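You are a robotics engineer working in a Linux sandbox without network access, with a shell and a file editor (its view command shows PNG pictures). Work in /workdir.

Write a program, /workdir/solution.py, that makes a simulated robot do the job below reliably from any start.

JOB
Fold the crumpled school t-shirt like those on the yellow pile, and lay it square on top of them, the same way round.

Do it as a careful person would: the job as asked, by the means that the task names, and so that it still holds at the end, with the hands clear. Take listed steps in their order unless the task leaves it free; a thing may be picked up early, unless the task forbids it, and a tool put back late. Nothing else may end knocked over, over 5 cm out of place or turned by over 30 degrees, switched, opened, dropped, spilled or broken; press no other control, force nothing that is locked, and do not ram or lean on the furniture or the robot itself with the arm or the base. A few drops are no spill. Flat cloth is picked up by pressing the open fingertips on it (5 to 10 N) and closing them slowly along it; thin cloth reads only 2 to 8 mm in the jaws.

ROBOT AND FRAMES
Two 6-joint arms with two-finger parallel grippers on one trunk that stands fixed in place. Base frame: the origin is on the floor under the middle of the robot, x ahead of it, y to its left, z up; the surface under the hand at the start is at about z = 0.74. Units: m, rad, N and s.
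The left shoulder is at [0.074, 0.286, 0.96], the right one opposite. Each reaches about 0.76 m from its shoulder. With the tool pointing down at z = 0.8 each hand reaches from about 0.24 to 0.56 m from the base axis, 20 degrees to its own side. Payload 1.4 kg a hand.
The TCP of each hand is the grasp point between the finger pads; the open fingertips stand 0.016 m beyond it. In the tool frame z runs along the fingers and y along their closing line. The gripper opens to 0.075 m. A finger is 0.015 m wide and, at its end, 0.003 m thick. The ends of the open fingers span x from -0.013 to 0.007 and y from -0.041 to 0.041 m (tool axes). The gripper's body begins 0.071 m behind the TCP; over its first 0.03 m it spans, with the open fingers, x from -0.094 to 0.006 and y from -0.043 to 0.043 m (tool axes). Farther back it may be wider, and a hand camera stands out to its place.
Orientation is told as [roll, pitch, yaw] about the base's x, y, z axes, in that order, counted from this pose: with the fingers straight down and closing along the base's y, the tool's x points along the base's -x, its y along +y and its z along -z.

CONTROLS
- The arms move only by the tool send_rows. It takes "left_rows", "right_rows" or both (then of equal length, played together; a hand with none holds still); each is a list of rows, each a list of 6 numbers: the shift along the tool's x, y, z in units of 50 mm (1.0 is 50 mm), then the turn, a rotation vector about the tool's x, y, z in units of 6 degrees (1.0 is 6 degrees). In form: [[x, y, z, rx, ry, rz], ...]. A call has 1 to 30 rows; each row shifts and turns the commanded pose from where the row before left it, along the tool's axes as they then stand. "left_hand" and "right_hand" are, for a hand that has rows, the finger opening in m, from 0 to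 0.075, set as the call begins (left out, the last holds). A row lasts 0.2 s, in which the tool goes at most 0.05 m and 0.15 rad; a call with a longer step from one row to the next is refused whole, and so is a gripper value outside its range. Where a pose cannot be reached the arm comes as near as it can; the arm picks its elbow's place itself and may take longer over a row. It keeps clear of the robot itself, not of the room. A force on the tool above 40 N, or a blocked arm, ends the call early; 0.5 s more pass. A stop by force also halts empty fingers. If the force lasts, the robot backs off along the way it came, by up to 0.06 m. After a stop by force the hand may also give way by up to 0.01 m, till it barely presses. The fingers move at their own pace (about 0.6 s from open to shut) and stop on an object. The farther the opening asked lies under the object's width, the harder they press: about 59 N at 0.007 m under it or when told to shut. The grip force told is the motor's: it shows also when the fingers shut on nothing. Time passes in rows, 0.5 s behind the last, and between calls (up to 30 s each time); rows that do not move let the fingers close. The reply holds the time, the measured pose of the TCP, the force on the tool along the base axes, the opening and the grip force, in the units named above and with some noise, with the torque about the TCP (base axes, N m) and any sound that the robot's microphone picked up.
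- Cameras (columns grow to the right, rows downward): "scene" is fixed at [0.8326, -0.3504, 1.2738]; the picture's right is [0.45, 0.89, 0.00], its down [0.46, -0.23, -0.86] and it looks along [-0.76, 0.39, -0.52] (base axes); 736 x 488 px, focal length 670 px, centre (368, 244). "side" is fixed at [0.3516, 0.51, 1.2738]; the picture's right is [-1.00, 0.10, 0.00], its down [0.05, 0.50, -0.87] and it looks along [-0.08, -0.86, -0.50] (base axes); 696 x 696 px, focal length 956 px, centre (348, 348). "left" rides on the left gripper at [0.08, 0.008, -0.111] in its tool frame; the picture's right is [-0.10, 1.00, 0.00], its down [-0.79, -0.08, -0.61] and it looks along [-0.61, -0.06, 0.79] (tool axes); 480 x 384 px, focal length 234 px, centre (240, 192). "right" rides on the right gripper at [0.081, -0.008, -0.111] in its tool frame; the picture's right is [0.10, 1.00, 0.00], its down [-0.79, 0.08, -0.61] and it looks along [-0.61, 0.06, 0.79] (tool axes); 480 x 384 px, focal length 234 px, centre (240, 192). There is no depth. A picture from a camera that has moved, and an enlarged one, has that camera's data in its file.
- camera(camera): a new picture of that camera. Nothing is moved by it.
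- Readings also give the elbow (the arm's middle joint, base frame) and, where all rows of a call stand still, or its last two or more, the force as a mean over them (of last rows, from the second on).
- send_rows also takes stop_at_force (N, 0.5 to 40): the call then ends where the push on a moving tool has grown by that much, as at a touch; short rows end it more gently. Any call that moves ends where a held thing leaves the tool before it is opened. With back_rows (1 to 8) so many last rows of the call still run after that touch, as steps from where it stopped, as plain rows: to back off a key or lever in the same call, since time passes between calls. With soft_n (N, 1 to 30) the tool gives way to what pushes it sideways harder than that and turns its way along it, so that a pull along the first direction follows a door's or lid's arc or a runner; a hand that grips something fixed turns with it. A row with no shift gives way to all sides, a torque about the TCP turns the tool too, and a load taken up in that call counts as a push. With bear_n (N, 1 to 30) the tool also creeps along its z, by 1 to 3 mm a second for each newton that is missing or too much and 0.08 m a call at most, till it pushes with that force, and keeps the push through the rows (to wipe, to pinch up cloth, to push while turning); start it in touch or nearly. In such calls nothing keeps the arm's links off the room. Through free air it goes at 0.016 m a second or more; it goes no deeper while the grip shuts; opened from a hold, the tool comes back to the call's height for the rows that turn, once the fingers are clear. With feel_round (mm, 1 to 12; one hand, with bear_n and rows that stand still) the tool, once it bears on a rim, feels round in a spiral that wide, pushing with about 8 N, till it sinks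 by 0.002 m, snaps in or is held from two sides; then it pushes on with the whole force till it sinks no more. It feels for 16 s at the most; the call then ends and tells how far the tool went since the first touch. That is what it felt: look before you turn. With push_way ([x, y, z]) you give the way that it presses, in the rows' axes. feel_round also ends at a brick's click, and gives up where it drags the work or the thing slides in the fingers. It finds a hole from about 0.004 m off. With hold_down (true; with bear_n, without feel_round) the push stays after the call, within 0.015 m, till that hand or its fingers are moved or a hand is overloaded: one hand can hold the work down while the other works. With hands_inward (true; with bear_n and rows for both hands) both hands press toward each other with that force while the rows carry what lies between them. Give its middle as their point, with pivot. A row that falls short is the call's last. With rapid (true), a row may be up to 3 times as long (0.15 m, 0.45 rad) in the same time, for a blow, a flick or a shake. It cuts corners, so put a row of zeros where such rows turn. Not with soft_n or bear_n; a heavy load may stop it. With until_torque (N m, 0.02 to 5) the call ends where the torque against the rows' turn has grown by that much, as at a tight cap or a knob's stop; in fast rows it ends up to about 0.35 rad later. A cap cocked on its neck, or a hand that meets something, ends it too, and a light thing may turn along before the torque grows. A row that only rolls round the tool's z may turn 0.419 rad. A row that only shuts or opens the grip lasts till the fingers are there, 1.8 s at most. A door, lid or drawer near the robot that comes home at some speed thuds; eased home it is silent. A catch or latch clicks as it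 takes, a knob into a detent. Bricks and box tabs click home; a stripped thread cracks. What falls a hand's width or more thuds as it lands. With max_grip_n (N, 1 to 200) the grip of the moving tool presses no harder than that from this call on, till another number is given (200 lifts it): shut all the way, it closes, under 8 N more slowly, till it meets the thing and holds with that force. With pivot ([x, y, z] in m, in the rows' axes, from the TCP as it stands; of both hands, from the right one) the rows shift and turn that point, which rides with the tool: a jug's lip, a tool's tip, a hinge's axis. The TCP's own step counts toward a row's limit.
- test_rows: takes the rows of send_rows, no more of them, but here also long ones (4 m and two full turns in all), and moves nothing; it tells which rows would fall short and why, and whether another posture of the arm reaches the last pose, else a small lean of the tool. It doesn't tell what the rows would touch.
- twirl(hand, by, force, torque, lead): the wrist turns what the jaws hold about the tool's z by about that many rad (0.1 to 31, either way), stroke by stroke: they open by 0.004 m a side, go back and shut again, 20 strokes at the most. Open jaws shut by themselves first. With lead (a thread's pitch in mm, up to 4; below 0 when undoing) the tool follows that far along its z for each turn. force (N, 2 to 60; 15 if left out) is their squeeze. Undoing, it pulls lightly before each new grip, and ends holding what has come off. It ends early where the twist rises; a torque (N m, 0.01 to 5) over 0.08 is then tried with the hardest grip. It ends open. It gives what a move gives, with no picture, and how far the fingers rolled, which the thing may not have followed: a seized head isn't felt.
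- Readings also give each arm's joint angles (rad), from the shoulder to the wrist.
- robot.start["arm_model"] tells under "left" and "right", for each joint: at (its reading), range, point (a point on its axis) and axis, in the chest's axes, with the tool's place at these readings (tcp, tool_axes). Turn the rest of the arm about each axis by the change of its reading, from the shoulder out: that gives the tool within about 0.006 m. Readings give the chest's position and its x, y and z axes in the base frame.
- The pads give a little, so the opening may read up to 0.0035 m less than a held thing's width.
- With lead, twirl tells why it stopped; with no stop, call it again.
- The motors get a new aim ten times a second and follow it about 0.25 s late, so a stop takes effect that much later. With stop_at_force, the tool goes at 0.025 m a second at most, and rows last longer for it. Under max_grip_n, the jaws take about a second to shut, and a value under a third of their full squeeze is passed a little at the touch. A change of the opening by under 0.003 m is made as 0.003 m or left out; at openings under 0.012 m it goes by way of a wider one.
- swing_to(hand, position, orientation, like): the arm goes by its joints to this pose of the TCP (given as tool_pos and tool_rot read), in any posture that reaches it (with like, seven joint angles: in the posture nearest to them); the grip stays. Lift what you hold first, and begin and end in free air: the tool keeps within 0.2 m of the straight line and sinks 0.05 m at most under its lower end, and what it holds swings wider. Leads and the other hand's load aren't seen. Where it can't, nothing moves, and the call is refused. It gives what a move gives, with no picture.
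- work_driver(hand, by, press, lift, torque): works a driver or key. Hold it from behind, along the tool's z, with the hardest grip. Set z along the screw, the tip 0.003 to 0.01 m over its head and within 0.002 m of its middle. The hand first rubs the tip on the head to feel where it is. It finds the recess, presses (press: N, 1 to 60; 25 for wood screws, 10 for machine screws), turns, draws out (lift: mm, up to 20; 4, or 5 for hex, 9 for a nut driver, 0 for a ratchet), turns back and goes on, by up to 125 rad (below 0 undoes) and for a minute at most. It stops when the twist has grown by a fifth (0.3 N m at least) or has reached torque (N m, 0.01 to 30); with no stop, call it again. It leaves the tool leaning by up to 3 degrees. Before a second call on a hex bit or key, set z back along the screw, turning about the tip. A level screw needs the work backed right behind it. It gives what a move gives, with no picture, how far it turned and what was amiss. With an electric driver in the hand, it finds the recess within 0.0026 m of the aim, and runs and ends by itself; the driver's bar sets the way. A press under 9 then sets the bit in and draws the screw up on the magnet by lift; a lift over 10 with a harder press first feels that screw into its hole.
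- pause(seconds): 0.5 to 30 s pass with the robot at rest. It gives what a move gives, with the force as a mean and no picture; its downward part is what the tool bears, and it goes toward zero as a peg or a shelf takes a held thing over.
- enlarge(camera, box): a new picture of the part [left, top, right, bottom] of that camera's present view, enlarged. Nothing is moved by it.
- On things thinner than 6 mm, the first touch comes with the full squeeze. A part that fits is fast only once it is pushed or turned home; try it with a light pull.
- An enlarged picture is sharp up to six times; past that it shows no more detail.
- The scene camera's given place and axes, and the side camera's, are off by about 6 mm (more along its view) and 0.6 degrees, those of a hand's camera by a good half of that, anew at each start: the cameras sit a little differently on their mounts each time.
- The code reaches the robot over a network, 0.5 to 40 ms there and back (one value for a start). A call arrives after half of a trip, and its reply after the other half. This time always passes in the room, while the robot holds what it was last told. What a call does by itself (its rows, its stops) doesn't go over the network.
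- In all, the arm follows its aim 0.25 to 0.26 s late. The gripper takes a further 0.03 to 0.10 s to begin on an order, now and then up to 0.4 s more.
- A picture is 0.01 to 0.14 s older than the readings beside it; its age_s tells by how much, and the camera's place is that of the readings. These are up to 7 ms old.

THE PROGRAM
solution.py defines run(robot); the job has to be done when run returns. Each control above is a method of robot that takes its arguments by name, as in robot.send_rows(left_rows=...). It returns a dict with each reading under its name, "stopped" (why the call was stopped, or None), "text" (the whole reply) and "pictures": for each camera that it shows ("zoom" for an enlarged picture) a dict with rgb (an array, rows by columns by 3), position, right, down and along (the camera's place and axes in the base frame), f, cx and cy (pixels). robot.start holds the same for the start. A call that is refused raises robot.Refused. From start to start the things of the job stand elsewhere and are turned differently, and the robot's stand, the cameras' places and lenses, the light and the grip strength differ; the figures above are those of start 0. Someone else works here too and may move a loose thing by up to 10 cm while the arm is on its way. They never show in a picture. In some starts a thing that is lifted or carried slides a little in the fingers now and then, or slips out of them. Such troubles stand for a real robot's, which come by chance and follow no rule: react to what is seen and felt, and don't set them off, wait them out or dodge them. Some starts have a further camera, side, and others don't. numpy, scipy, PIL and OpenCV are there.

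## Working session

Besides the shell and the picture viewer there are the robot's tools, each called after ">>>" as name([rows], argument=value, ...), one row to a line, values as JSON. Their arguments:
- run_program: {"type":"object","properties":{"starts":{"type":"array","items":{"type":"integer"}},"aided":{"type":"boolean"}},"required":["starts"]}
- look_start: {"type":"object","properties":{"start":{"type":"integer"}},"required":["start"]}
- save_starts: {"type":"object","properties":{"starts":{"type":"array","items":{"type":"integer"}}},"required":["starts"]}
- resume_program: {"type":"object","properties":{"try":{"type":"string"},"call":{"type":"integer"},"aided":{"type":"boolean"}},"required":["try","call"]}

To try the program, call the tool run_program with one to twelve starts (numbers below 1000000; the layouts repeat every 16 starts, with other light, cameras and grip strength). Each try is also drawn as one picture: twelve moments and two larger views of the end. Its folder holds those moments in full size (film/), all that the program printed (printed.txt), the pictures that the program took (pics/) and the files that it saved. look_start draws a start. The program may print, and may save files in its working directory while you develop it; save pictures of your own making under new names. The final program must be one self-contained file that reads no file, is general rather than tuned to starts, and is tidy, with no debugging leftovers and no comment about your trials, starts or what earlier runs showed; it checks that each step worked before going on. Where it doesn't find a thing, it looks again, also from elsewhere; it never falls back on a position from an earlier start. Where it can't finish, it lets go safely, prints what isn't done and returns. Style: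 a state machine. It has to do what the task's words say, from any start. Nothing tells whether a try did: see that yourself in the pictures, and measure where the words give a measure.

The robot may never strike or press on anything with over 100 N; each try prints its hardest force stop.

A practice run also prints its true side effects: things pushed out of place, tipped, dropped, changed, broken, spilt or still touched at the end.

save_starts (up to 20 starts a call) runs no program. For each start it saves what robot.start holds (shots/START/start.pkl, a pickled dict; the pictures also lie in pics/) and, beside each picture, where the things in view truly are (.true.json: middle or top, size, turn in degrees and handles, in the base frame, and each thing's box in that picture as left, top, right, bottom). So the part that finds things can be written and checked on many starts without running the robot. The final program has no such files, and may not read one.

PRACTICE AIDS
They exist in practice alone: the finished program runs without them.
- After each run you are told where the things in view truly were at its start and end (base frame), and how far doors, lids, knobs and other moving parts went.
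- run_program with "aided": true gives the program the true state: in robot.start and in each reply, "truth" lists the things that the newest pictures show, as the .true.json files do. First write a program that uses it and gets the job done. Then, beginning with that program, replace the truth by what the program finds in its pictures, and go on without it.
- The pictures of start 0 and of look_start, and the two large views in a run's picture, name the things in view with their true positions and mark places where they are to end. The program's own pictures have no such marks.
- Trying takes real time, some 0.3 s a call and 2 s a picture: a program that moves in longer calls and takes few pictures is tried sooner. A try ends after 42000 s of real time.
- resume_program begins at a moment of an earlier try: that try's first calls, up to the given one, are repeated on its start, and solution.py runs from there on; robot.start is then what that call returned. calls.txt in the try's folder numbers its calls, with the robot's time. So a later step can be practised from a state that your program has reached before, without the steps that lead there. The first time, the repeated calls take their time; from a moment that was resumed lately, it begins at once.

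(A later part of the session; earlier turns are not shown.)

```bash
cd /workdir; cat dev/src/30_move.py
```

```text
# ---------------------------------------------------------------- moving

PARKED = {hand: np.array([0.25 * side, 0.0, 1.75, 1.35, 0.0, 0.0]) for hand, side in SIDE.items()}


class Setback(Exception):
    """A step did not work out; the job lets go and takes stock anew."""


class Hands:
    """Moves both arms along true fingertip poses and takes their pictures."""

    def __init__(self, robot):
        self.robot = robot
        self.arms = {hand: Arm(hand, robot.start) for hand in SIDE}
        self.lookouts, self.bundle, self.time = {}, None, 0.0

    def __getitem__(self, hand):
        return self.arms[hand]

    def send(self, aims, grip=None, touching=False, **options):
        """Play commanded poses, one a row, and check that whatever was held still is."""
        length = len(next(iter(aims.values()))[0])
        for first in range(0, length, 30):
            call = dict(options)
            for hand, (places, axes) in aims.items():
                arm = self.arms[hand]
                p = np.r_[[arm.aim[0]], places[first:first + 30]]
                R = np.r_[[arm.aim[1]], axes[first:first + 30]]
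                shifts = np.einsum('nji,nj->ni', R[:-1], np.diff(p, axis=0)) / 0.05
                turns = Rotation.from_matrix(np.swapaxes(R[:-1], 1, 2) @ R[1:]).as_rotvec() / np.radians(6)
                call[hand + '_rows'] = np.hstack([shifts, turns]).tolist()
                if grip and hand in grip:
                    call[hand + '_hand'] = float(grip[hand])
                    arm.holding &= grip[hand] == 0
            try:
                reply = self.robot.send_rows(**call)
            except self.robot.Refused as refusal:
                raise Setback('a move was refused: %s' % refusal)
            self.time = reply['time']
            for hand, (places, axes) in aims.items():
                self.arms[hand].aim = places[:first + 30][-1], axes[:first + 30][-1]
            for arm in self.arms.values():
                arm.note(reply)
            short = any('out of reach' in key for key in reply)
            missed = max(np.linalg.norm(self.arms[hand].aim[0] - self.arms[hand].read[0]) for hand in aims)
            self.trace_call(call, reply)  # DEV
            for hand in aims:
                self._follow(self.arms[hand], short or bool(reply['stopped']), touching)
            for arm in self.arms.values():
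                if arm.holding and arm.width < 0.0006:
                    arm.holding = False
                    raise Setback('the shirt slipped from the fingers')
            if reply['stopped']:
                raise Setback('a move was stopped: %s' % reply['stopped'])
            if short and (missed > 0.03 or first + 30 < length):
                raise Setback('a move fell short')

    @staticmethod
    def _follow(arm, cut_short, touching):
        """Keep the commanded pose in step with the robot's, which a stop or a push shifts."""
        if touching and not cut_short:
            arm.unsure = True
            return
        share = 1.0 if cut_short or arm.unsure else 0.4
        lag = Rotation.from_matrix(arm.read[1] @ arm.aim[1].T).as_rotvec()
        arm.aim = arm.aim[0] + share * (arm.read[0] - arm.aim[0]), turn(share * lag) @ arm.aim[1]
        arm.unsure = cut_short

    def play(self, aims, step=0.048, swing=0.145, hold=0, **options):
        """Follow commanded poses, equally many for each hand, at an even pace."""
        paths, costs = {}, []
        for hand, (places, axes) in aims.items():
            aim = self.arms[hand].aim
            paths[hand] = places, turns = np.r_[[aim[0]], places], Rotation.from_matrix(np.r_[[aim[1]], axes])
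            costs += [np.linalg.norm(np.diff(places, axis=0), axis=1) / step,
                      (turns[:-1].inv() * turns[1:]).magnitude() / swing]
        clock = np.r_[0, np.cumsum(np.max(costs, 0) + 1e-6)]
        ticks = np.r_[np.linspace(0, clock[-1], int(np.ceil(clock[-1])) + 1)[1:], [clock[-1]] * hold]
        return self.send({hand: (np.stack([np.interp(ticks, clock, column) for column in places.T], -1),
                                 Slerp(clock, turns)(ticks).as_matrix())
                          for hand, (places, turns) in paths.items()}, **options)

    def glide(self, paths, **options):
        """Follow true fingertip poses."""
        return self.play({hand: self.arms[hand].command(np.reshape(tips, (-1, 3)), np.reshape(axes, (-1, 3, 3)))
                          for hand, (tips, axes) in paths.items()}, **options)

    def shift(self, moves, **options):
        """Shift hands without turning them."""
        return self.play({hand: ((self.arms[hand].aim[0] + move)[None], self.arms[hand].aim[1][None])
                          for hand, move in moves.items()}, **options)

    def stay(self, hands, rows=1, **options):
        return self.send({hand: tuple(np.repeat(part[None], rows, 0) for part in self.arms[hand].aim)
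                          for hand in hands}, **options)

    def course(self, hand, pose, points, turns=0.0, tilts=(0.0, 0.0), firm=0.3, other=None):
        """Fingertip poses from a pose through points, and their cost; the tool is to turn and tilt as given."""
        points = np.r_[[pose[0]], np.reshape(points, (-1, 3))]
        shares = np.linspace(0, 1, len(points))[1:]
        yaw, tilt = yaw_and_lean(pose[1])
        turns = np.r_[0, turns * shares if np.isscalar(turns) else turns]
        tilts = np.r_[[tilt], np.broadcast_to(tilts, (len(shares), 2))]
        marks = np.linspace(0, len(shares), 3 * len(shares) + 1)[1:]
        path = np.stack([np.interp(marks, np.arange(len(points)), column) for column in np.c_[points, turns, tilts].T], -1)
        axes, cost = self.arms[hand].axes_along(pose[1], path[:, :3], yaw + path[:, 3], path[:, 4:], firm, other)
        return (path[:, :3], axes), cost

    def carry(self, routes, turns=0.0, tilts=(0.0, 0.0), firm=0.3, **options):
        """Take the fingertips through points, turning and tilting the tools, and leaning them as the reach asks."""
        paths, order = {}, list(routes)
        for hand in order + order[:-1]:
            other = self.arms[OTHER[hand]]
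            body = None if other.hand in routes else other.balls
            if other.hand in paths:
                body = balls(other.hand, other.solve(*paths[other.hand])[0])
            paths[hand] = self.course(hand, self.arms[hand].pose, routes[hand], turns, tilts, firm, body)[0]
        self.glide(paths, **options)

    def hang(self, goals, shares=(0.05, 0.35, 0.75, 1), rises=(0.25, 0.6, 0.9, 1)):
        """Lift the shirt with both hands to two places, never drawing them farther apart than at either end."""
        tips = {hand: arm.tip for hand, arm in self.arms.items()}
        middle, line = (tips['left'] + tips['right']) / 2, (tips['left'] - tips['right'])[:2]
        new_middle, new_line = (goals['left'] + goals['right']) / 2, (goals['left'] - goals['right'])[:2]
        swing = wrap(bearing(new_line) - np.pi / 2) - wrap(bearing(line) - np.pi / 2)
        shares, rises = np.array(shares), np.array(rises)
        halves = (np.linalg.norm(line) * (1 - shares) + np.linalg.norm(new_line) * shares) / 2
        centres = middle[:2] + shares[:, None] * (new_middle - middle)[:2]
        offsets = halves[:, None] * heading(bearing(line) + shares * swing)
        self.carry({hand: at(centres + side * offsets, tips[hand][2] + rises * (goals[hand][2] - tips[hand][2]))
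                    for hand, side in SIDE.items()}, swing * shares, firm=0.05)

    def lay_crease(self, routes, out, tilt=0.6):
        """Bring a held crease down along routes, tilt it outwards, and leave it with a stroke that lays its ridge flat."""
        tilts = -out * np.minimum(np.linspace(0, tilt + 0.2, len(routes['left'])), tilt)[:, None]
        self.carry(routes, tilts=tilts, firm=6, step=0.04)
        self.stay(routes, grip={hand: 0.025 for hand in routes}, touching=True)
        self.carry({hand: route[-1] + at(np.outer([0.02, 0.025], out), [0.012, 0.09]) for hand, route in routes.items()},
                   tilts=tilts[-1], firm=2, step=0.04)

    def stretch(self, longest):
        """Draw the hands apart step by step till the cloth holds them back; returns the length between them."""
        left, right = self.arms['left'], self.arms['right']
        line = unit(left.tip - right.tip)
        lag = 0.0
        while lag < 0.014 and np.linalg.norm(left.tip - right.tip) < longest:
            self.carry({hand: self.arms[hand].pose[0] + 0.018 * side * line for hand, side in SIDE.items()}, touching=True)
            lag = (left.aim[0] - left.read[0] - right.aim[0] + right.read[0]) @ line
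        left.unsure = right.unsure = False
        return np.linalg.norm(left.tip - right.tip) - 0.3 * lag

    def travel(self, goals, **options):
        """Go by the joints to joint angles, on the shortest of several ways that keeps the arms apart."""
        now = {hand: arm.joints for hand, arm in self.arms.items()}
        last = {**now, **goals}
        free = [hand for hand in SIDE if not self.arms[hand].holding]
        parked = {**now, **{hand: PARKED[hand] for hand in free}}

        def spread(posture):
            return {hand: np.r_[(q[0] + PARKED[hand][0]) / 2, q[1:]] if hand in free else q for hand, q in posture.items()}

        def legs(one, two):
            return [[two]] + [[{**one, hand: two[hand]}, two] for hand in SIDE]

        plans = legs(now, last) + [[spread(now), last], [spread(last), last], [spread(now), spread(last), last]]
        plans += [out + back for out in legs(now, parked) for back in legs(parked, last)]
        ranked, shares = [], np.linspace(0, 1, 13)[:, None]
        for plan in plans:
            ways = {hand: np.concatenate([one[hand] + shares * (two[hand] - one[hand]) for one, two in zip([now] + plan, plan)])
                    for hand in SIDE}
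            gaps = gap_between(*(balls(hand, ways[hand]) for hand in SIDE))
            length = np.abs(np.diff(np.hstack(list(ways.values())), axis=0)).max(1).sum()
            ranked.append((length + 500 * max(min(0.02, gaps[0], gaps[-1]) - gaps.min(), 0), len(ranked), ways))
        cost, index, ways = min(ranked)
        if index:  # DEV
            self.trace('travel plan', index, round(cost, 1))  # DEV
        aims = {}
        for hand, way in ways.items():
            if hand in goals or np.ptp(way, axis=0).any():
                places, axes = forward(hand, way[1:])[:2]
                places[:, 2] = np.maximum(places[:, 2], min(self.arms[hand].aim[0][2], places[-1, 2]))
                aims[hand] = places, axes
        self.play(aims, step=0.07, swing=0.26, rapid=True, **options)

    def stand_aside(self, hands):
        """Park empty hands high up before their own shoulders."""
        self.rise(hands)
        self.travel({hand: PARKED[hand] for hand in hands})

    def rise(self, hands, height=TABLE + 0.11, **options):
        """Lift hands straight out of the cloth."""
        low = [hand for hand in hands if self.arms[hand].pose[0][2] < height - 0.01]
        if low:
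            self.carry({hand: at(self.arms[hand].pose[0], height) for hand in low}, **options)

    def let_go(self, hands, opening=0.03):
        if hands:
            self.stay(hands, grip={hand: opening for hand in hands}, touching=True)
            self.rise(hands)

    def view(self, hand):
        view = View(hand, self.robot.camera(camera=hand)['pictures'][hand], self.arms)
        if self.arms[hand].white is not None:
            view.classify(self.arms[hand].white)
        return view

    def _lookouts(self, hand):
        """Many high postures of an arm, with the place and axes of its camera."""
        if hand not in self.lookouts:
            q = np.random.default_rng(0).uniform([-1.1, -0.5, 0.6, 0.9, -0.6, -1.95], [1.1, 0.9, 1.9, 1.46, 0.6, 1.95],
                                                 (9000, 6))
            p, R = forward(hand, q)[:2]
            good = (p[:, 2] > TABLE + 0.2) & (R[:, 2, 2] < -0.7) & (own_gap(hand, q) > 0.02) & (np.abs(p[:, 1]) < 0.66)
            side = SIDE[hand]
            axes = np.array([[-0.1 * side, 0.995, 0], [-0.785, -0.079 * side, -0.615], [-0.612, -0.061 * side, 0.789]])
            self.lookouts[hand] = q[good], p[good] + R[good] @ HAND_CAMERA, axes @ np.swapaxes(R[good], 1, 2)
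        return self.lookouts[hand]

    def _best_lookout(self, hand, points, known, other, taken):
        """The posture whose picture adds the most to what is known of these points."""
        q, places, axes = self._lookouts(hand)
        rays = points - places[:, None]
        local = rays @ np.swapaxes(axes, 1, 2)
        cells = np.clip(local[..., :2] / np.maximum(local[..., 2:], 1e-3) * [SIDE[hand], 1] * 50 + 60, 0, 119).astype(int)
        clear = np.zeros((120, 120), np.uint8)
        clear[23:98, 13:108] = 1
        cv2.fillPoly(clear, [(GRIPPER_OUTLINE * 50 + 60).astype(np.int32)], 0)
        quality = grown(clear, -3)[cells[..., 1], cells[..., 0]] * (0.4 - 0.6 * unit(rays)[..., 2] ** 3)
        effort = np.abs(q - self.arms[hand].joints).max(1)
        for view in taken:
            effort += 10 * (np.linalg.norm(places - view.lens.position, axis=1) < 0.1)
        order = np.argsort(0.03 * effort - np.maximum(quality - known, 0).mean(1))[:150]
        ways, room = unit(rays[order]), other[0] - places[order, None]
        hidden = (np.linalg.norm(np.cross(ways[:, :, None], room[:, None]), axis=-1) < other[1] + 0.015).any(-1)
        quality = quality[order] * ~hidden
        score = np.maximum(quality - known, 0).mean(1) - 0.03 * effort[order]
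        score += 10 * np.minimum(gap_between(balls(hand, q[order]), other) - 0.04, 0)
        return q[order[np.argmax(score)]], quality[np.argmax(score)]

    def look(self, points, hands=tuple(SIDE), rounds=3, least=1):
        """Views from empty hands that together show these points."""
        self.rise(hands)
        known, views = np.zeros(len(points)), []
        for _ in range(rounds):
            goals, expected = {}, known
            for hand in sorted(hands, key=lambda name: -SIDE[name] * points[:, 1].mean()):
                other = OTHER[hand]
                if other in goals:
                    body = balls(other, goals[other])
                elif other in hands:
                    body = balls(other, PARKED[other])
                else:
                    body = self.arms[other].balls
                goals[hand], quality = self._best_lookout(hand, points, 0.8 * expected, body, views)
                expected = np.maximum(expected, quality)
            self.travel(goals, grip={hand: OPEN for hand in hands}, hold=3)
            for view in map(self.view, hands):
                views.append(view)
                shown = ndimage.map_coordinates(view.clear, view.lens.project(points)[:, ::-1].T, order=0)
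                known = np.maximum(known, shown * (0.4 - 0.6 * unit(points - view.lens.position)[:, 2] ** 3))
            if (known > 0.45).mean() >= 0.97 and len(views) >= least:
                break
        self.bundle.add(views)
        return views

    def pinch_poses(self, hand, spot, closing, slant=0.6, goal=None, turning=0.0, z=TABLE):
        """Tool axes that reach a spot with level fingertips and can turn so far on the way to a goal; the best first."""
        yaws = np.radians(np.arange(0, 360, 15)) + bearing(closing)
        yaws, leans = (a.ravel() for a in np.meshgrid(yaws, np.radians(np.arange(-45, 46, 5))))
        R = posed(yaws, heading(yaws) * leans[:, None])
        q, slack = self.arms[hand].solve(at(spot, z) + np.array([(0, 0, 0), (0, 0, 0.07)])[:, None], R)
        askew = wrap(yaws + np.pi / 2 - bearing(closing), np.pi)
        base = shoulder_axis(hand)[:2]
        roll = q[0, :, 5] - turning + (0 if goal is None else bearing(goal[:2] - base) - bearing(spot - base))
        cost = 1.5 * leans ** 2 + 0.05 * (q[0, :, 5] ** 2 + roll ** 2) + 5 * np.maximum(np.abs(roll) - 1.9, 0) + (askew / slant) ** 2
        order = np.argsort(cost)
        order = order[(slack.min(0)[order] > 0) & (cost[order] < 20)]
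        return R[order], q[0, order], cost[order]

    def choose(self, grips, slant=0.6, goals=None, turning=0.0):
        """The best (spot, tool axes) for one or both hands at their (spot, way inwards), and the cost."""
        options = [[part[:50] for part in self.pinch_poses(hand, spot, across(inward), slant, goals and goals[hand], turning)]
                   for hand, (spot, inward) in grips.items()]
        axes, joints, costs = zip(*options)
        total = costs[0]
        if len(grips) > 1:
            one, two = grips
            gaps = gap_between(balls(one, joints[0][:, None]), balls(two, joints[1][None]))
            total = np.where(gaps > 0.018, costs[0][:, None] + costs[1] + 20 * np.maximum(0.04 - gaps, 0), np.inf)
        if not np.isfinite(total).any():
            return None, np.inf
        picks = np.unravel_index(total.argmin(), total.shape)
        return {hand: (grips[hand][0], own[pick]) for hand, own, pick in zip(grips, axes, picks)}, total.min()

    def press(self, grasps, opening, force, z=TABLE, top=0.025):
        """Press open fingertips on the cloth at each (spot, axes)."""
        self.rise(list(grasps), z + 0.07)
        above = {hand: self.arms[hand].solve(at(spot, z + 0.07), R)[0] for hand, (spot, R) in grasps.items()}
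        idle = [hand for hand in SIDE if hand not in grasps and not self.arms[hand].holding]
        if idle:
            above[idle[0]] = PARKED[idle[0]]
        self.travel(above, grip={hand: opening for hand in grasps})
        self.glide({hand: ([at(spot, z + top), at(spot, z + 0.005)], [R, R]) for hand, (spot, R) in grasps.items()},
                   step=0.025, touching=True)
        self.stay(grasps, 2, bear_n=force, touching=True)
        for hand in grasps:
            arm = self.arms[hand]
            arm.aim = at(arm.aim[0], arm.read[0][2] - 0.001 * force), arm.aim[1]

    def pinch(self, grasps, opening=0.04, z=TABLE, top=0.025):
        """Press open fingertips on the cloth and close them along it."""
        if grasps is None:
            raise Setback('the shirt is out of reach')
        self.press(grasps, opening, 6, z, top)
        self.stay(grasps, grip={hand: 0.0 for hand in grasps}, max_grip_n=50, touching=True)
        for hand in grasps:
            self.arms[hand].holding = self.arms[hand].width > 0.0008
        if not all(self.arms[hand].holding for hand in grasps):
            raise Setback('the fingers shut on nothing')

    def level_axes(self, hand, tips, turns):
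        """Tool axes that keep both fingertips level through points while they turn by these angles, and the cost."""
        leans = np.radians(np.arange(-45, 46, 15))
        yaws, first, last = (a.reshape(-1, 1) for a in np.meshgrid(np.radians(np.arange(0, 360, 15)), leans, leans))
        yaws, leans = yaws + turns, first + (last - first) * np.linspace(0, 1, len(tips))
        R = posed(yaws, heading(yaws) * leans[..., None])
        q, slack = self.arms[hand].solve(tips, R)
        costs = (leans ** 2 + 0.05 * q[..., 5] ** 2 + 100 * np.maximum(0.02 - slack, 0)).mean(1)
        return R[costs.argmin()], costs.min()

    def shove(self, frames, z, force):
        """Press one open hand on the packet and slide it through frames, as far as that hand gets."""
        options = []
        for count, hand in itertools.product((len(frames), len(frames) // 2 + 1), SIDE):
            near = frames[count - 1].local(shoulder_axis(hand))
            hold = np.clip(unit(near) * 1.5 * max(np.linalg.norm(near) - 0.6, 0), (-0.065, -0.04), (0.05, 0.04))
            tips = at([frame.place(hold) for frame in frames[:count]], z)
            axes, cost = self.level_axes(hand, tips, np.unwrap([frames[0].angle_to(frame) for frame in frames[:count]]))
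            options.append((cost + 1.5 * (count < len(frames)), hand, tips, axes))
        cost, hand, tips, axes = min(options, key=cheapest)
        self.trace('shove', hand, round(cost, 2), np.r_[yaw_and_lean(axes[0])], np.r_[yaw_and_lean(axes[-1])], tips[0], tips[-1], frames[-1].origin)  # DEV
        if cost > 4:
            raise Setback('the folded shirt is out of reach')
        self.press({hand: (tips[0, :2], axes[0])}, OPEN, force, z, 0.04)
        sunk = self.arms[hand].pose[0][2] - z
        self.glide({hand: (tips[1:] + sunk * UP, axes[1:])}, step=0.03, swing=0.12, bear_n=force, touching=True)
        self.rise([hand], z + 0.11, firm=2)


def yaw_and_lean(R):
    """The yaw and lean from which posed gives these tool axes."""
    lean = unit(R[:2, 2]) * np.arctan2(np.linalg.norm(R[:2, 2]), -R[2, 2])
    return bearing(-(turn(at(across(lean), 0.0)) @ R)[:, 0]), lean
```

```bash
cd /workdir; cat dev/src/40_shirt.py
```

```text
# ---------------------------------------------------------------- the shirt


class Cloth:
    """The shirt as it lies: its cells, its outline, and how pointed each place of the outline is."""

    def __init__(self, chart, mask):
        self.chart, self.grid, self.mask = chart, chart.grid, mask
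        self.outline = self.grid.outline(mask)
        self.centre = self.grid.xy[mask].mean(0)
        self.area = mask.sum() * self.grid.cell ** 2
        kernel = disc(0.035 / self.grid.cell).astype(np.float32)
        layers = cv2.filter2D(at(self.grid.xy, 1.0) * mask[..., None], -1, kernel / kernel.sum())
        sums = layers[tuple(np.round(self.grid.index(self.outline)).astype(int).T)]
        self.bluntness = sums[:, 2]
        self.inward = unit(sums[:, :2] / sums[:, 2:] - self.outline)

    def badge(self, height):
        """Where the badge shows on the cloth, which is about so thick; None if it does not."""
        spots = grown(grown(self.chart.badge & self.mask, -4), 4)
        if not spots.any():
            return None
        return find_badge(self.chart.views, at(np.median(self.grid.xy[spots], 0), TABLE + height))

    def grip_at(self, index, depth=0.018):
        """The spot just inside a place of the outline, and the way inwards from there."""
        return self.outline[index] + depth * self.inward[index], self.inward[index]

    def tip_towards(self, way, near=None, within=0.09):
        """The place of the outline that lies farthest along a way, among those near a point."""
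        score = self.outline @ unit(way) - 0.03 * self.bluntness
        if near is not None:
            score -= 3 * np.maximum(np.linalg.norm(self.outline - near, axis=1) - within, 0)
        return np.argmax(score)


# The flat shirt: how far each corner lies from the hem and from the middle line.
HEM, ARMPIT, CUFF, SLEEVE, SHOULDER, COLLAR, NECK = HALF_SHIRT = np.array(
    [(0, 0.155), (0.255, 0.157), (0.248, 0.203), (0.332, 0.246), (0.382, 0.14), (0.425, 0.05), (0.413, 0)])
SHIRT = np.r_[HALF_SHIRT, HALF_SHIRT[-2::-1] * [1, -1]]
# Its outline with the sleeves curled in a little: flat, with the collar flopped over, and with its right side beneath.
FLAT, BODY, HALF_FOLDED = (np.clip(beaded(np.r_[SHIRT, SHIRT[:1]]), (0, right), (top, 0.23))
                           for top, right in ((1, -0.23), (0.35, -0.23), (1, -0.09)))
# The points of that outline that keep their places: the hem, the sides, the shoulders and the collar.
RIM = FLAT[(FLAT[:, 0] < 0.21) | (FLAT[:, 0] > 0.38)]


def match(cloth, pattern):
    """How much a pattern and the cloth can have in common, up to one, and the frame in which they do."""
    grid, patch = around(cloth.centre, 0.5, 0.008), around((0, 0), 0.32, 0.008)
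    mask, options = cloth.grid.sample(cloth.mask, grid.xy), []
    for angle in np.radians(np.arange(0, 360, 5)):
        frame = Frame(-0.2 * heading(angle), heading(angle))
        inside = blur(patch.fill(frame.place(pattern)), 1) > 0.68
        common = cv2.matchTemplate(mask, inside.astype(np.float32), cv2.TM_CCORR)
        corner = grid.place(np.unravel_index(common.argmax(), common.shape))
        options.append((common.max() / (inside.sum() + mask.sum() - common.max()), Frame(corner - patch.low + frame.origin, frame.way)))
    return max(options, key=cheapest)


def settle(frame, cloth, points):
    """The frame adjusted so that points of the pattern lie on the cloth's outline, and how far each stays outside."""
    depth = -depth_in(cloth.mask, cloth.grid)

    def moved(change):
        return Frame(frame.origin + change[:2], heading(bearing(frame.way) + change[2] / 0.2))

    def misses(change):
        return cloth.grid.sample(depth, moved(change[:3] * 0.01).place(points))

    found = np.zeros(3)
    for scale in (0.03, 0.015):
        found = optimize.least_squares(misses, found, lambda x: optimize.approx_fprime(x, misses, 0.2),
                                       loss='cauchy', f_scale=scale).x
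    return moved(found * 0.01), misses(found)
```

```bash
cd /workdir; head -c 29000 dev/src/50_job.py
```

```text
# ---------------------------------------------------------------- the job

# Postures for the first look round: radius, outward swing, height, lean and spin of the tool.
SURVEY = [(0.20, -35, 1.02, 0, 0), (0.30, -35, 0.98, 0, 60), (0.25, -25, 1.08, 20, 0), (0.42, -10, 0.95, 0, -80),
          (0.42, 20, 0.90, 25, 0), (0.33, 40, 0.98, 0, 0), (0.22, 35, 1.02, 0, 0)]
# How far from the hem the hands hold the crease of a side.
CREASE = np.array([0.025, 0.375])
# Ways of the fingertips as (distance, height). The hem: towards the collar, from where the hem is to lie.
HEM_LAY = np.array([(0.41, 0.49), (0.40, 0.42), (0.37, 0.36), (0.07, 0.08), (0.01, 0.04)])
# The creases of the sides: outwards, from where the first is to lie and from where the second is pinched.
FIRST_TUCK = np.array([(-0.37, 0.38), (-0.345, 0.32), (-0.14, 0.13), (-0.075, 0.05), (-0.035, 0.027), (0.0, 0.018)])
SECOND_TUCK = np.array([(-0.02, 0.03), (-0.075, 0.11), (-0.15, 0.168), (-0.118, 0.155), (-0.09, 0.095), (-0.075, 0.045),
                        (-0.045, 0.026), (-0.015, 0.018)])
# The middle crease: towards the collar, from where it is pinched.
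ROLL = np.array([(0.015, 0.035), (0.07, 0.1), (0.13, 0.124), (0.05, 0.124), (-0.05, 0.115), (-0.125, 0.09), (-0.165, 0.05),
                 (-0.19, 0.022)])
DRAG_HEIGHT = 0.065
TIME_LIMIT, STEP_LIMIT = 1100, 90


def crease_routes(profile, side, offset, upper):
    """Routes for both ends of a side's crease in the shirt's frame, with the upper hand at the shoulder."""
    profile = (np.array(profile, float) + (offset, 0)) * (side, 1)
    return {hand: np.insert(profile, 0, along, 1) for hand, along in zip((OTHER[upper], upper), CREASE)}


def part(routes, first, last=None):
    return {hand: route[first:last] for hand, route in routes.items()}


def nearer_hand(xy):
    return min(SIDE, key=lambda hand: np.linalg.norm(xy[:2] - shoulder_axis(hand)[:2]))


class Job:
    """The state machine: each state is a method that returns the next one, or None at the end."""

    def __init__(self, robot):
        self.hands = Hands(robot)
        self.table = self.free = self.room = self.pile = None
        self.cloth = self.frame = self.packet = self.site = self.ends = None
        self.lead, self.side, self.lay_sign, self.span = 'left', 1, 1, 0.0
        self.folds, self.tries, self.stacking = 0, collections.Counter(), False
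        self.undone = 'the shirt is not folded'

    def attempt(self, name, most):
        """Count a try of a step; whether it may still be made before the shirt is shaken out anew."""
        self.tries[name] += 1
        return self.tries[name] <= most

    # ---- looking

    def survey(self):
        """Look all round, fit the arms' errors, and find the table, the pile and the shirt."""
        hands, views = self.hands, []
        for radius, swing, height, lean, spin in SURVEY:
            goals = {}
            for hand, side in SIDE.items():
                out = heading(np.radians(swing * side))
                R = posed(np.radians((swing + spin) * side), out * np.radians(lean))
                goals[hand] = inverse(hand, at(shoulder_axis(hand)[:2] + radius * out, height), R)[0]
            hands.travel(goals, hold=2)
            views += map(hands.view, SIDE)
        for hand, arm in hands.arms.items():
            own = [view for view in views if view.lens.hand == hand]
            arm.white = table_white(own)
            for view in own:
                view.classify(arm.white)
        hands.bundle = Bundle(hands.arms, views)
        self.table, bare = find_table(views, hands.bundle.agreed)
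        self.free = find_room(self.table, bare, Map(views, ROOM).cloth)
        self.pile = find_pile(views, self.table)
        if self.pile is None:
            self.pile = find_pile(views + hands.look(spread_over(ROOM, self.table), least=6), self.table)
        if self.pile is None:
            raise Setback('no pile is in sight')
        self.see_pile()
        self.cloth = self.shirt_in(views, ROOM)
        self.keep('survey', self.cloth.chart, lines=[(self.pile.corners(), (255, 0, 0)), (ROOM.outline(self.room > 0), (0, 0, 255))])  # DEV
        self.see_shirt(points_in(self.cloth.outline))
        return self.take_stock

    def view_pile(self):
        points = at(points_in(self.pile.corners(), 0.06), self.pile.top)
        return self.hands.look(points, [nearer_hand(self.pile.origin)], least=3)

    def note_pile(self, views):
        """Take over the pile's place from these views; whether they show it well, and about where it was."""
        old = self.pile
        new = find_stack(views, at(old.place(old.badge), old.top))
        self.trace('pile', *((new.origin, new.way, new.top, new.length, new.width, new.badge, new.fullness) if new else ()))  # DEV
        whole = new is not None and new.fullness > 0.93 and max(abs(new.length - old.length), abs(new.width - old.width)) < 0.03
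        if whole:
            self.pile = new
        self.room = depth_in(self.free & ~ROOM.fill(self.pile.corners(0.02)), ROOM)
        return whole and np.linalg.norm(new.origin - old.origin) < 0.04

    def see_pile(self):
        """Measure the pile from near by, and once more if it is not where it was."""
        if not self.note_pile(self.view_pile()):
            self.note_pile(self.view_pile())

    def shirt_in(self, views, grid):
        """The largest patch of cloth on the table beside the pile."""
        for view in views:
            view.clear &= ~view.cover([self.pile.block(TABLE, 0.008)])
        chart = Map(views, grid)
        chart.cloth &= ROOM.sample(self.table, grid.xy) > 0.5
        blobs = chart.blobs()
        if not blobs:
            raise Setback('the shirt is not where it was')
        return Cloth(chart, blobs[0])

    def see_shirt(self, expected, hands=tuple(SIDE), least=1):
        """Look at the points where the shirt should be, and then at whatever of its outline is still unseen."""
        grid = around(expected.mean(0), max(0.42, np.ptp(expected, axis=0).max() / 2 + 0.1))
        views = self.hands.look(expected, hands, least=least)
        self.cloth = self.shirt_in(views, grid)
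        for _ in range(2):
            unseen = grown(self.cloth.mask, 4) & ~self.cloth.chart.seen & ~grid.fill(self.pile.corners(0.04))
            if unseen.sum() < 30 or any(arm.holding for arm in self.hands.arms.values()):
                break
            views += self.hands.look(spread_over(grid, grown(unseen, 12), 40), hands, rounds=1)
            self.cloth = self.shirt_in(views, grid)

    def see_packet(self, frame):
        """Look at the packet from at least two sides, with the hands that are near it."""
        hands = [hand for hand in SIDE if np.linalg.norm(frame.origin - shoulder_axis(hand)[:2]) < 0.75] or list(SIDE)
        self.see_shirt(points_in(frame.place(box((-0.12, 0.12), (-0.1, 0.1)))), hands, 2)

    def take_stock(self):
        """Tell from the shirt's shape how far the work has got, and choose the next step."""
        cloth, pile = self.cloth, self.pile
        badge = cloth.badge(0.012 if self.folds > 1 else 0.004)
        if self.folds > 1 and badge is not None:
            self.packet = packet = Packet(cloth.grid, cloth.mask, badge, TABLE + 0.02)
            self.trace('packet', packet.origin, packet.way, np.array([packet.length, packet.width, packet.fullness, packet.overhang]), packet.badge, badge[2])  # DEV
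            self.keep('packet', cloth.chart, [badge], cloth.mask, [(packet.corners(), (255, 0, 0))])  # DEV
            neat = packet.fullness > 0.88 and packet.overhang < 0.022 and abs(packet.badge[1]) < 0.022
            if neat and abs(packet.width - pile.width - 0.005) < 0.027:
                if self.folds > 2 and abs(packet.length - pile.length - 0.008) < 0.027:
                    return self.stage
                if abs(packet.length - COLLAR[0]) < 0.035 and self.attempt('roll', 3):
                    return self.roll
        if self.folds and badge is not None:
            fit, self.frame, self.side = max((match(cloth, HALF_FOLDED * (1, side)) + (side,) for side in (1, -1)), key=cheapest)
            self.trace('half', round(fit, 3), self.side, self.frame.origin, self.frame.way, self.frame.local(badge))  # DEV
            if fit > 0.89 and self.attempt('second side', 3):
                return self.second_side
        fit, self.frame = match(cloth, FLAT)
        body_fit, body = match(cloth, BODY)
        self.trace('stock', round(fit, 3), round(body_fit, 3), self.frame.origin, self.frame.way, badge is not None and self.frame.local(badge))  # DEV
        self.keep('stock', cloth.chart, [], cloth.mask, [(self.frame.place(FLAT), (0, 255, 0)), (body.place(BODY), (255, 0, 0))])  # DEV
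        if fit > max(body_fit, 0.8):
            return self.judge_lay(fit, badge is not None)
        if body_fit > 0.7 and self.attempt('hem', 5):
            self.frame = body
            return self.take_hem
        return self.take_corners if self.ends and self.attempt('corners', 3) else self.take_tip

    def judge_lay(self, fit, face_up):
        """The next step for a shirt that lies about flat: to fold it, to turn it over, or to lay one of its ends anew."""
        self.frame, misses = settle(self.frame, self.cloth, RIM)
        top, hem = (np.percentile(np.abs(misses[end]), 80) for end in (RIM[:, 0] > 0.3, RIM[:, 0] < 0.3))
        self.trace('lay', self.frame.origin, self.frame.way, np.array([top, hem]), (misses[::3] * 1000).round())  # DEV
        allowed = 0.014 + 0.003 * self.tries['hem']
        if face_up and max(top, hem) < allowed and fit > 0.85 and self.attempt('first side', 3):
            return self.first_side
        if not self.attempt('hem', 5):
            return self.take_tip
        if top < 0.03 and not face_up:
            return self.turn_over
        return self.take_sleeves if hem > top and not self.ends else self.take_hem

    # ---- opening the shirt out

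    def trail_site(self, lead):
        """The effort, frame and route for drawing the shirt out behind one hand."""
        route, ends = [(-0.22, 0, 0.56), (-0.1, 0, 0.47), (0.27, 0, 0.2)], [(-0.2, 0, 0), (-0.05, 0, 0)]
        plan = {lead: route + ends, OTHER[lead]: ends}
        sites = find_sites(self.room, box((-0.2, 0.3), (-0.08, 0.08)),
                           lambda place: sum(strain(*item).sum(1) for item in place(plan).items()),
                           SIDE[lead] * np.radians(np.arange(-30, 151, 15)))
        effort, site = min(((cost + 0.03 * (bearing(site.way) - SIDE[lead]) ** 2, site) for cost, site in sites), key=cheapest)
        return effort, site, site.above(route)

    def take_tip(self):
        """Pinch up the most pointed place of the outline."""
        cloth, options = self.cloth, []
        for hand in SIDE:
            effort = self.trail_site(hand)[0]
            for index in np.argsort(cloth.bluntness)[:150:6]:
                grasps, cost = self.hands.choose({hand: cloth.grip_at(index, 0.025)})
                options.append((effort + cloth.bluntness[index] + 0.05 * cost, hand, grasps))
        _, self.lead, grasps = min(options, key=cheapest)
        self.hands.pinch(grasps)
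        return self.start_afresh

    def start_afresh(self):
        """Forget all progress: the shirt is in one hand, by any place."""
        self.folds, self.lay_sign, self.ends, self.stacking = 0, 1, None, False
        self.undone = 'the shirt is not folded'
        self.tries.clear()
        return self.trail

    def trail(self):
        """Let the shirt hang from one hand and draw it out on the table, so that its lowest corner lies free."""
        hands, lead = self.hands, self.lead
        site, route = self.trail_site(lead)[1:]
        here = hands[lead].tip
        hands.carry({lead: [at(here, max(here[2], TABLE + 0.25)), at((here + route[0]) / 2, TABLE + 0.5), *route]}, firm=0)
        self.see_shirt(points_in(site.place(box((-0.24, 0.08), (-0.08, 0.08)))), [OTHER[lead]])
        corner = self.cloth.grip_at(self.cloth.tip_towards(-site.way))
        self.trace('trail', lead, site.origin, site.way, 'tip', site.local(corner[0]))  # DEV
        self.keep('trail', self.cloth.chart, [corner[0]], self.cloth.mask)  # DEV
        if self.attempt('trail', 1):
            hands.let_go([lead])
            hands.pinch(hands.choose({lead: corner})[0])
            return self.trail
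        hands.pinch(hands.choose({OTHER[lead]: corner})[0])
        return self.spread

    def spread_site(self, span):
        """The frame and routes for laying the shirt down from two corners so far apart."""
        depth, last = (0.35, 0.04) if span > 0.4 else (0.46, 0.16)
        profile = [(-0.2, 0.48), (-0.2, depth + 0.04), (-0.14, depth - 0.04), (0.16, last + 0.04), (0.2, last), (0.2, 0.03)]
        plan = abreast(profile, self.lay_sign * span)
        hem = abreast([(-0.14, 0)], self.lay_sign * 0.3)
        footprint = np.array([(0.21, span / 2), (0.24, 0), (0.21, -span / 2), (0, -0.19), (-0.17, -0.16), (-0.17, 0.16), (0, 0.19)])
        site = find_sites(self.room, footprint, lambda place: route_strain(place(plan)) + route_strain(place(hem)),
                          uncrossed(plan))[0][1]
        return site, site.routes(plan)

    def spread(self):
        """Hold the shirt up taut between both hands, and draw it down on the table."""
        hands = self.hands
        apart = np.clip(np.linalg.norm(hands['left'].tip - hands['right'].tip), 0.25, 0.43)
        hands.hang({hand: route[0] for hand, route in
                    self.spread_site(0.48)[0].routes(abreast([(-0.17, 0.48)], self.lay_sign * apart)).items()})
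        self.span = hands.stretch(0.52) - 0.012
        self.site, routes = self.spread_site(self.span)
        self.trace('spread', round(self.span, 3), self.site.origin, self.site.way)  # DEV
        hands.carry(routes, firm=0.05)
        self.ends, self.lay_sign = {hand: route[-1, :2] for hand, route in routes.items()}, 1
        hands.let_go(list(SIDE))
        self.see_shirt(points_in(self.site.place(box((-0.2, 0.24), (-self.span / 2 - 0.03, self.span / 2 + 0.03)))))
        return self.take_stock

    def take_corners(self):
        """Pinch the corner that hung lowest, and of the two that were held the one that is likely its mate."""
        cloth, site, options = self.cloth, self.site, []
        apex = cloth.grip_at(cloth.tip_towards(-site.way))
        for hand, end in self.ends.items():
            corner = cloth.grip_at(cloth.tip_towards(unit(end - self.ends[OTHER[hand]]) + 0.5 * site.way, end, 0.05))
            apart = np.linalg.norm(corner[0] - apex[0])
            grasps, cost = self.hands.choose({hand: corner, OTHER[hand]: apex})
            options.append((0.002 * cost + (-apart if self.span > 0.4 else apart), grasps))
        self.ends = None
        self.hands.pinch(min(options, key=cheapest)[1])
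        return self.spread

    def take_pair(self, corner, outwards):
        """Pinch a corner of the pattern and its mirror image; returns the side of the shirt that the left hand has."""
        cloth, frame = self.cloth, self.frame
        corners = [cloth.grip_at(cloth.tip_towards(np.multiply(outwards, (1, side)) @ frame.axes, frame.place(corner * (1, side)), 0.06))
                   for side in (1, -1)]
        options = []
        for side in (1, -1):
            grasps, cost = self.hands.choose(dict(zip(SIDE, corners[::side])))
            options.append((cost - 3 * side * frame.way[0], side, grasps))
        cost, side, grasps = min(options, key=cheapest)
        self.span, self.ends, self.folds = np.linalg.norm(corners[0][0] - corners[1][0]), None, 0
        self.trace('pair', round(cost, 2), side, 'span', self.span)  # DEV
        self.hands.pinch(grasps)
        return side

    def take_sleeves(self):
        """Pinch both sleeves, to lay the shirt down with the same face up."""
        self.lay_sign = self.take_pair(SLEEVE, (0.3, 1))
        return self.spread

    def turn_over(self):
        """Pinch both sleeves, to lay the shirt down the other way, with the other face up."""
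        self.lay_sign = -self.take_pair(SLEEVE, (0.3, 1))
        return self.spread

    def take_hem(self):
        """Pinch both corners of the hem."""
        self.side = self.take_pair(HEM, (-1, 1))
        return self.lay_flat

    def lay_flat(self):
        """Hold the shirt up by its hem, and draw it down with the collar trailing, where a crease will be in reach."""
        hands, plan = self.hands, abreast(HEM_LAY, self.side * min(self.span, 0.3))
        creases = [crease_routes([(0, 0)], side, 0.09, upper) for side in (1, -1) for upper in SIDE]

        def effort(place):
            return route_strain(place(plan)) + np.min([crease_strain(place(ends)) for ends in creases], 0)

        cost, self.frame = find_sites(self.room, SHIRT, effort, uncrossed(plan))[0]
        self.trace('lay site', self.frame.origin, self.frame.way, round(cost, 2))  # DEV
        routes = self.frame.routes(plan)
        hands.hang({hand: route[0] for hand, route in routes.items()})
        hands.carry(part(routes, 1), firm=0.5, step=0.04, tilts=np.outer([0, 0, 0.3, 0.5], self.frame.way))
        hands.let_go(list(SIDE))
        self.see_shirt(points_in(self.frame.place(SHIRT)))
        return self.take_stock

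    # ---- folding

    def crease_grasps(self, frame, ends, along, goals=None, turning=0.0):
        """Grasps and their cost for both ends of a crease that runs along a way, with the fingers closing across it."""
        return self.hands.choose({hand: (frame.place(end[0, :2]), along) for hand, end in ends.items()}, 0.25, goals, turning)

    def middle_crease(self, frame, along, half):
        """The better grasps for the crease across a strip, their cost, and the side that the left hand has."""
        return min((self.crease_grasps(frame, abreast([(along, 0)], 2 * half * side), across(frame.way)) + (side,)
                    for side in (1, -1)), key=lambda option: option[1])

    def strip_sites(self, side, upper):
        """Costs and frames for laying the first crease, such that the other two will be in reach."""
        half, fold = self.pile.width / 2, COLLAR[0] - self.pile.length
        plan = crease_routes(np.r_[FIRST_TUCK, [(0.04, 0.08)]], side, half, upper)

        def effort(place):
            second = [crease_strain(place(crease_routes([(0, 0)], -side, half, hand))) for hand in SIDE]
            middle = [crease_strain(place(abreast([(fold, 0)], span)), [0.05])
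                      + route_strain(place(abreast([(fold + ROLL[-1, 0] - 0.025, 0.02)], span))) for span in (-0.156, 0.156)]
            return route_strain(place(plan)) + np.min(second, 0) + np.min(middle, 0)

        sites = []
        for cost, site in find_sites(self.room, HALF_FOLDED[::5] * (1, -side), effort, uncrossed(plan))[:5]:
            second = min(self.crease_grasps(site, crease_routes([(0, 0)], -side, half, hand), site.way)[1] for hand in SIDE)
            middle = self.middle_crease(site, fold, half - 0.012)[1]
            sites.append((3 * cost + min(second, 20) + min(middle, 20) + 0.3 * abs(site.angle_to(self.pile)), site))
        return sorted(sites, key=cheapest)

    def first_side(self):
        """Hang the shirt from the crease of one side, and lay it down with that side beneath."""
        hands, frame, half, options = self.hands, self.frame, self.pile.width / 2, []
        for side, upper in itertools.product((1, -1), SIDE):
            ends = crease_routes([(-0.003, 0)], side, half, upper)
            if SIDE[upper] * frame.way[1] > -0.3 and self.crease_grasps(frame, ends, frame.way)[1] < 12:
                for effort, site in self.strip_sites(side, upper)[:2]:
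                    routes = site.routes(crease_routes(FIRST_TUCK, side, half, upper))
                    grasps, cost = self.crease_grasps(frame, ends, frame.way, {hand: route[-1] for hand, route in routes.items()},
                                                      frame.angle_to(site))
                    options.append((cost + effort, side, site, routes, grasps))
        self.trace('first', [(round(o[0], 1), o[1], o[2].origin, round(np.degrees(bearing(o[2].way)))) for o in options])  # DEV
        if not options:
            return self.take_hem
        _, side, site, routes, grasps = min(options, key=cheapest)
        self.trace('  grasps', grasps and [(h, g[0], np.r_[yaw_and_lean(g[1])]) for h, g in grasps.items()])  # DEV
        hands.pinch(grasps)
        self.folds, self.ends = 1, None
        hands.hang({hand: route[0] for hand, route in routes.items()})
        hands.lay_crease(part(routes, 1), side * across(site.way))
        self.see_shirt(points_in(site.place(HALF_FOLDED * (1, -side))))
        return self.take_stock

    def second_side(self):
        """Pinch the other crease, lift it till its side hangs, and lay it back with that side beneath."""
        hands, side, wanted = self.hands, self.side, self.pile.width + 0.005
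        frame, misses = settle(self.frame, self.cloth, (RIM * (1, side))[RIM[:, 1] > -0.06])
        edge = frame.local(self.cloth.outline) * (1, -side)
        edge = edge[(edge[:, 0] > 0.07) & (edge[:, 0] < 0.37) & (edge[:, 1] > 0)]
        first = np.polyval(np.polyfit(*edge.T, 1), CREASE)
        ends = np.c_[CREASE, side * (np.clip(2 * first[1], wanted, wanted + 0.012) - 0.008 - first)]
        self.trace('second', frame.origin, frame.way, first, ends[:, 1], np.abs(misses).max().round(3))  # DEV
        self.keep('first', self.cloth.chart, frame.place(ends), self.cloth.mask, [(frame.place(SHIRT), (0, 255, 0))])  # DEV
        grasps, cost = min((self.crease_grasps(frame, dict(zip(order, ends[:, None])), frame.way)
                            for order in itertools.permutations(SIDE)), key=lambda option: option[1])
        self.trace('tuck', round(cost, 2), grasps and [(h, g[0], np.r_[yaw_and_lean(g[1])]) for h, g in grasps.items()])  # DEV
        hands.pinch(grasps)
        self.folds, out = 2, side * across(frame.way)
        routes = {hand: at(spot + SECOND_TUCK[:, :1] * out, TABLE + SECOND_TUCK[:, 1]) for hand, (spot, _) in grasps.items()}
        hands.carry(part(routes, 0, 3), firm=2, step=0.045)
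        hands.lay_crease(part(routes, 3), out)
        self.see_shirt(points_in(frame.place(box((0, COLLAR[0]), (-0.1, 0.1)))))
        return self.take_stock

    def roll(self):
        """Pinch the middle crease, and draw it low over the hem, so that the lower half rolls beneath the upper."""
        hands, strip = self.hands, self.packet
        length, half = self.pile.length + 0.008, strip.width / 2 - 0.012
        crease = strip.moved((strip.length / 2 - length, 0))
        grasps, cost, side = self.middle_crease(crease, 0, half)
        self.trace('roll', round(cost, 2), grasps and [(h, g[0], np.r_[yaw_and_lean(g[1])]) for h, g in grasps.items()])  # DEV
        hands.pinch(grasps, 0.045, top=0.04)
        self.folds, routes = 3, crease.routes(abreast(ROLL, side * (2 * half + 0.004)))
        hands.carry(part(routes, 0, 5), firm=6, step=0.045)
        hands.lay_crease(part(routes, 5), -strip.way, 0.4)
        self.see_pile()
        self.see_packet(crease.moved((ROLL[-1, 0] + length / 2, 0)))
        return self.take_stock

    # ---- stacking

    def stage(self):
        """Slide the packet round the pile until it lies in line with it, beyond its collar."""
        packet, pile = self.packet, self.pile
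        self.undone = 'the folded shirt is not on the pile'
        beyond, (along, sideways) = (pile.length + packet.length) / 2 + 0.035, pile.local(packet.origin)
        allowed = 0.02 + 0.006 * self.tries['stage']
        if abs(sideways) < allowed and abs(pile.angle_to(packet)) < 6 * allowed and -0.025 < along - beyond < 0.05:
            return self.stack
        if not self.attempt('stage', 6):
            return None
        frames = way_round(pile, packet, beyond)
        frames[-1].origin += 0.008 * unit(frames[-1].origin - frames[-2].origin)
        self.hands.shove(frames, TABLE, 4)
        self.see_packet(frames[-1])
        return self.take_stock

    def stack(self):
        """Take the packet by the middle of its fold, and draw it up onto the pile."""
        hands, packet, pile = self.hands, self.packet, self.pile
        hand, step = nearer_hand(pile.origin), pile.top - TABLE
        spot, goal = packet.place((0.004 - packet.length / 2, 0)), pile.place((0.012 - packet.length / 2, 0))
        line, far = Frame(spot, goal - spot), np.linalg.norm(goal - spot)
        route = line.above([(-0.012, 0, 0.04), (-0.008, 0, step + 0.05), (0.06, 0, step + DRAG_HEIGHT),
                            (far - 0.07, 0, step + DRAG_HEIGHT), (far - 0.03, 0, step + 0.038), (far, 0, step + 0.018)])
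        grasps, cost = hands.choose({hand: (spot, across(packet.way))}, 0.5, {hand: route[-1]})
        self.trace('stack', hand, round(cost, 2), grasps and np.r_[yaw_and_lean(grasps[hand][1])], spot, goal)  # DEV
        hands.pinch(grasps, top=0.04)
        self.stacking = True
        hands.carry({hand: route[:3]}, packet.angle_to(pile), firm=4, step=0.035)
        hands.carry({hand: route[3:]}, tilts=np.outer([-0.2, -0.5, -0.6], line.way), firm=4, step=0.03)
        hands.stay([hand], grip={hand: 0.03}, touching=True)
        hands.rise([hand], pile.top + 0.11, firm=2)
        return self.square_up

    def square_up(self):
        """See how the packet lies on the pile, and slide it square if it does not."""
        views = self.view_pile()
        badge = find_badge(views, at(self.pile.place(self.packet.badge), self.pile.top + 0.015), 0.1)
        if badge is None:
            self.stacking = False
            raise Setback('the badge does not show on the pile')
        pile, packet = locate_on_pile(views, self.pile, self.packet, badge)
        shift, askew = packet.local(pile.origin), packet.angle_to(pile)
        error = np.linalg.norm(shift) + 0.11 * abs(askew)
        self.trace('on pile', badge, 'pile', pile.origin, round(self.pile.angle_to(pile), 3), 'shift', shift, round(askew, 3), round(error, 3))  # DEV
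        self.keep('stacked', Map(views, around(pile.origin, 0.24), pile.top + 0.008), lines=[(pile.corners(), (255, 0, 0)), (packet.corners(), (0, 0, 255))])  # DEV
        if error > 0.012 + 0.002 * self.tries['square'] and self.attempt('square', 4):
            self.hands.shove([packet.moved(share * shift, share * askew) for share in np.linspace(0, 1.2, 4)], pile.top, 2.5)
            return self.square_up
        self.undone = 'the shirt does not lie square on the pile' if error > 0.025 else None
        return None

    # ---- when something goes wrong

    def recover(self):
        """After a setback: go on with the shirt as it hangs from one hand, or let it go and look for it anew."""
        hands = self.hands
        hanging = [hand for hand, arm in hands.arms.items() if arm.holding and arm.tip[2] > TABLE + 0.22]
        if hanging:
            self.lead = hanging[0]
            hands.let_go([OTHER[self.lead]], OPEN)
            return self.start_afresh
        hands.let_go(list(SIDE), OPEN)
        if self.room is None:
            return self.survey
        if self.stacking:
            return self.square_up
        self.see_pile()
        self.see_shirt(spread_over(ROOM, self.table & (np.linalg.norm(ROOM.xy, axis=-1) < 0.85)))
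        self.see_shirt(points_in(self.cloth.outline))
        return self.take_stock

    def finish(self):
        """Leave the hands open and clear of everything."""
        self.hands.let_go([hand for hand, arm in self.hands.arms.items() if arm.width < 0.02], OPEN)
        self.hands.stand_aside(list(SIDE))


def run(robot):
    job = Job(robot)
    state = job.survey
    for _ in range(STEP_LIMIT):
        if state is None or job.hands.time > TIME_LIMIT:
            break
        try:
            state = state()
        except (Setback, ValueError, IndexError, TypeError) as setback:
            print('setback:', setback)
            state = job.recover
    try:
        job.finish()
    except Setback as setback:
        print('the hands are not parked:', setback)
    print('not done: ' + job.undone if job.undone else 'the shirt lies folded on the pile')
```

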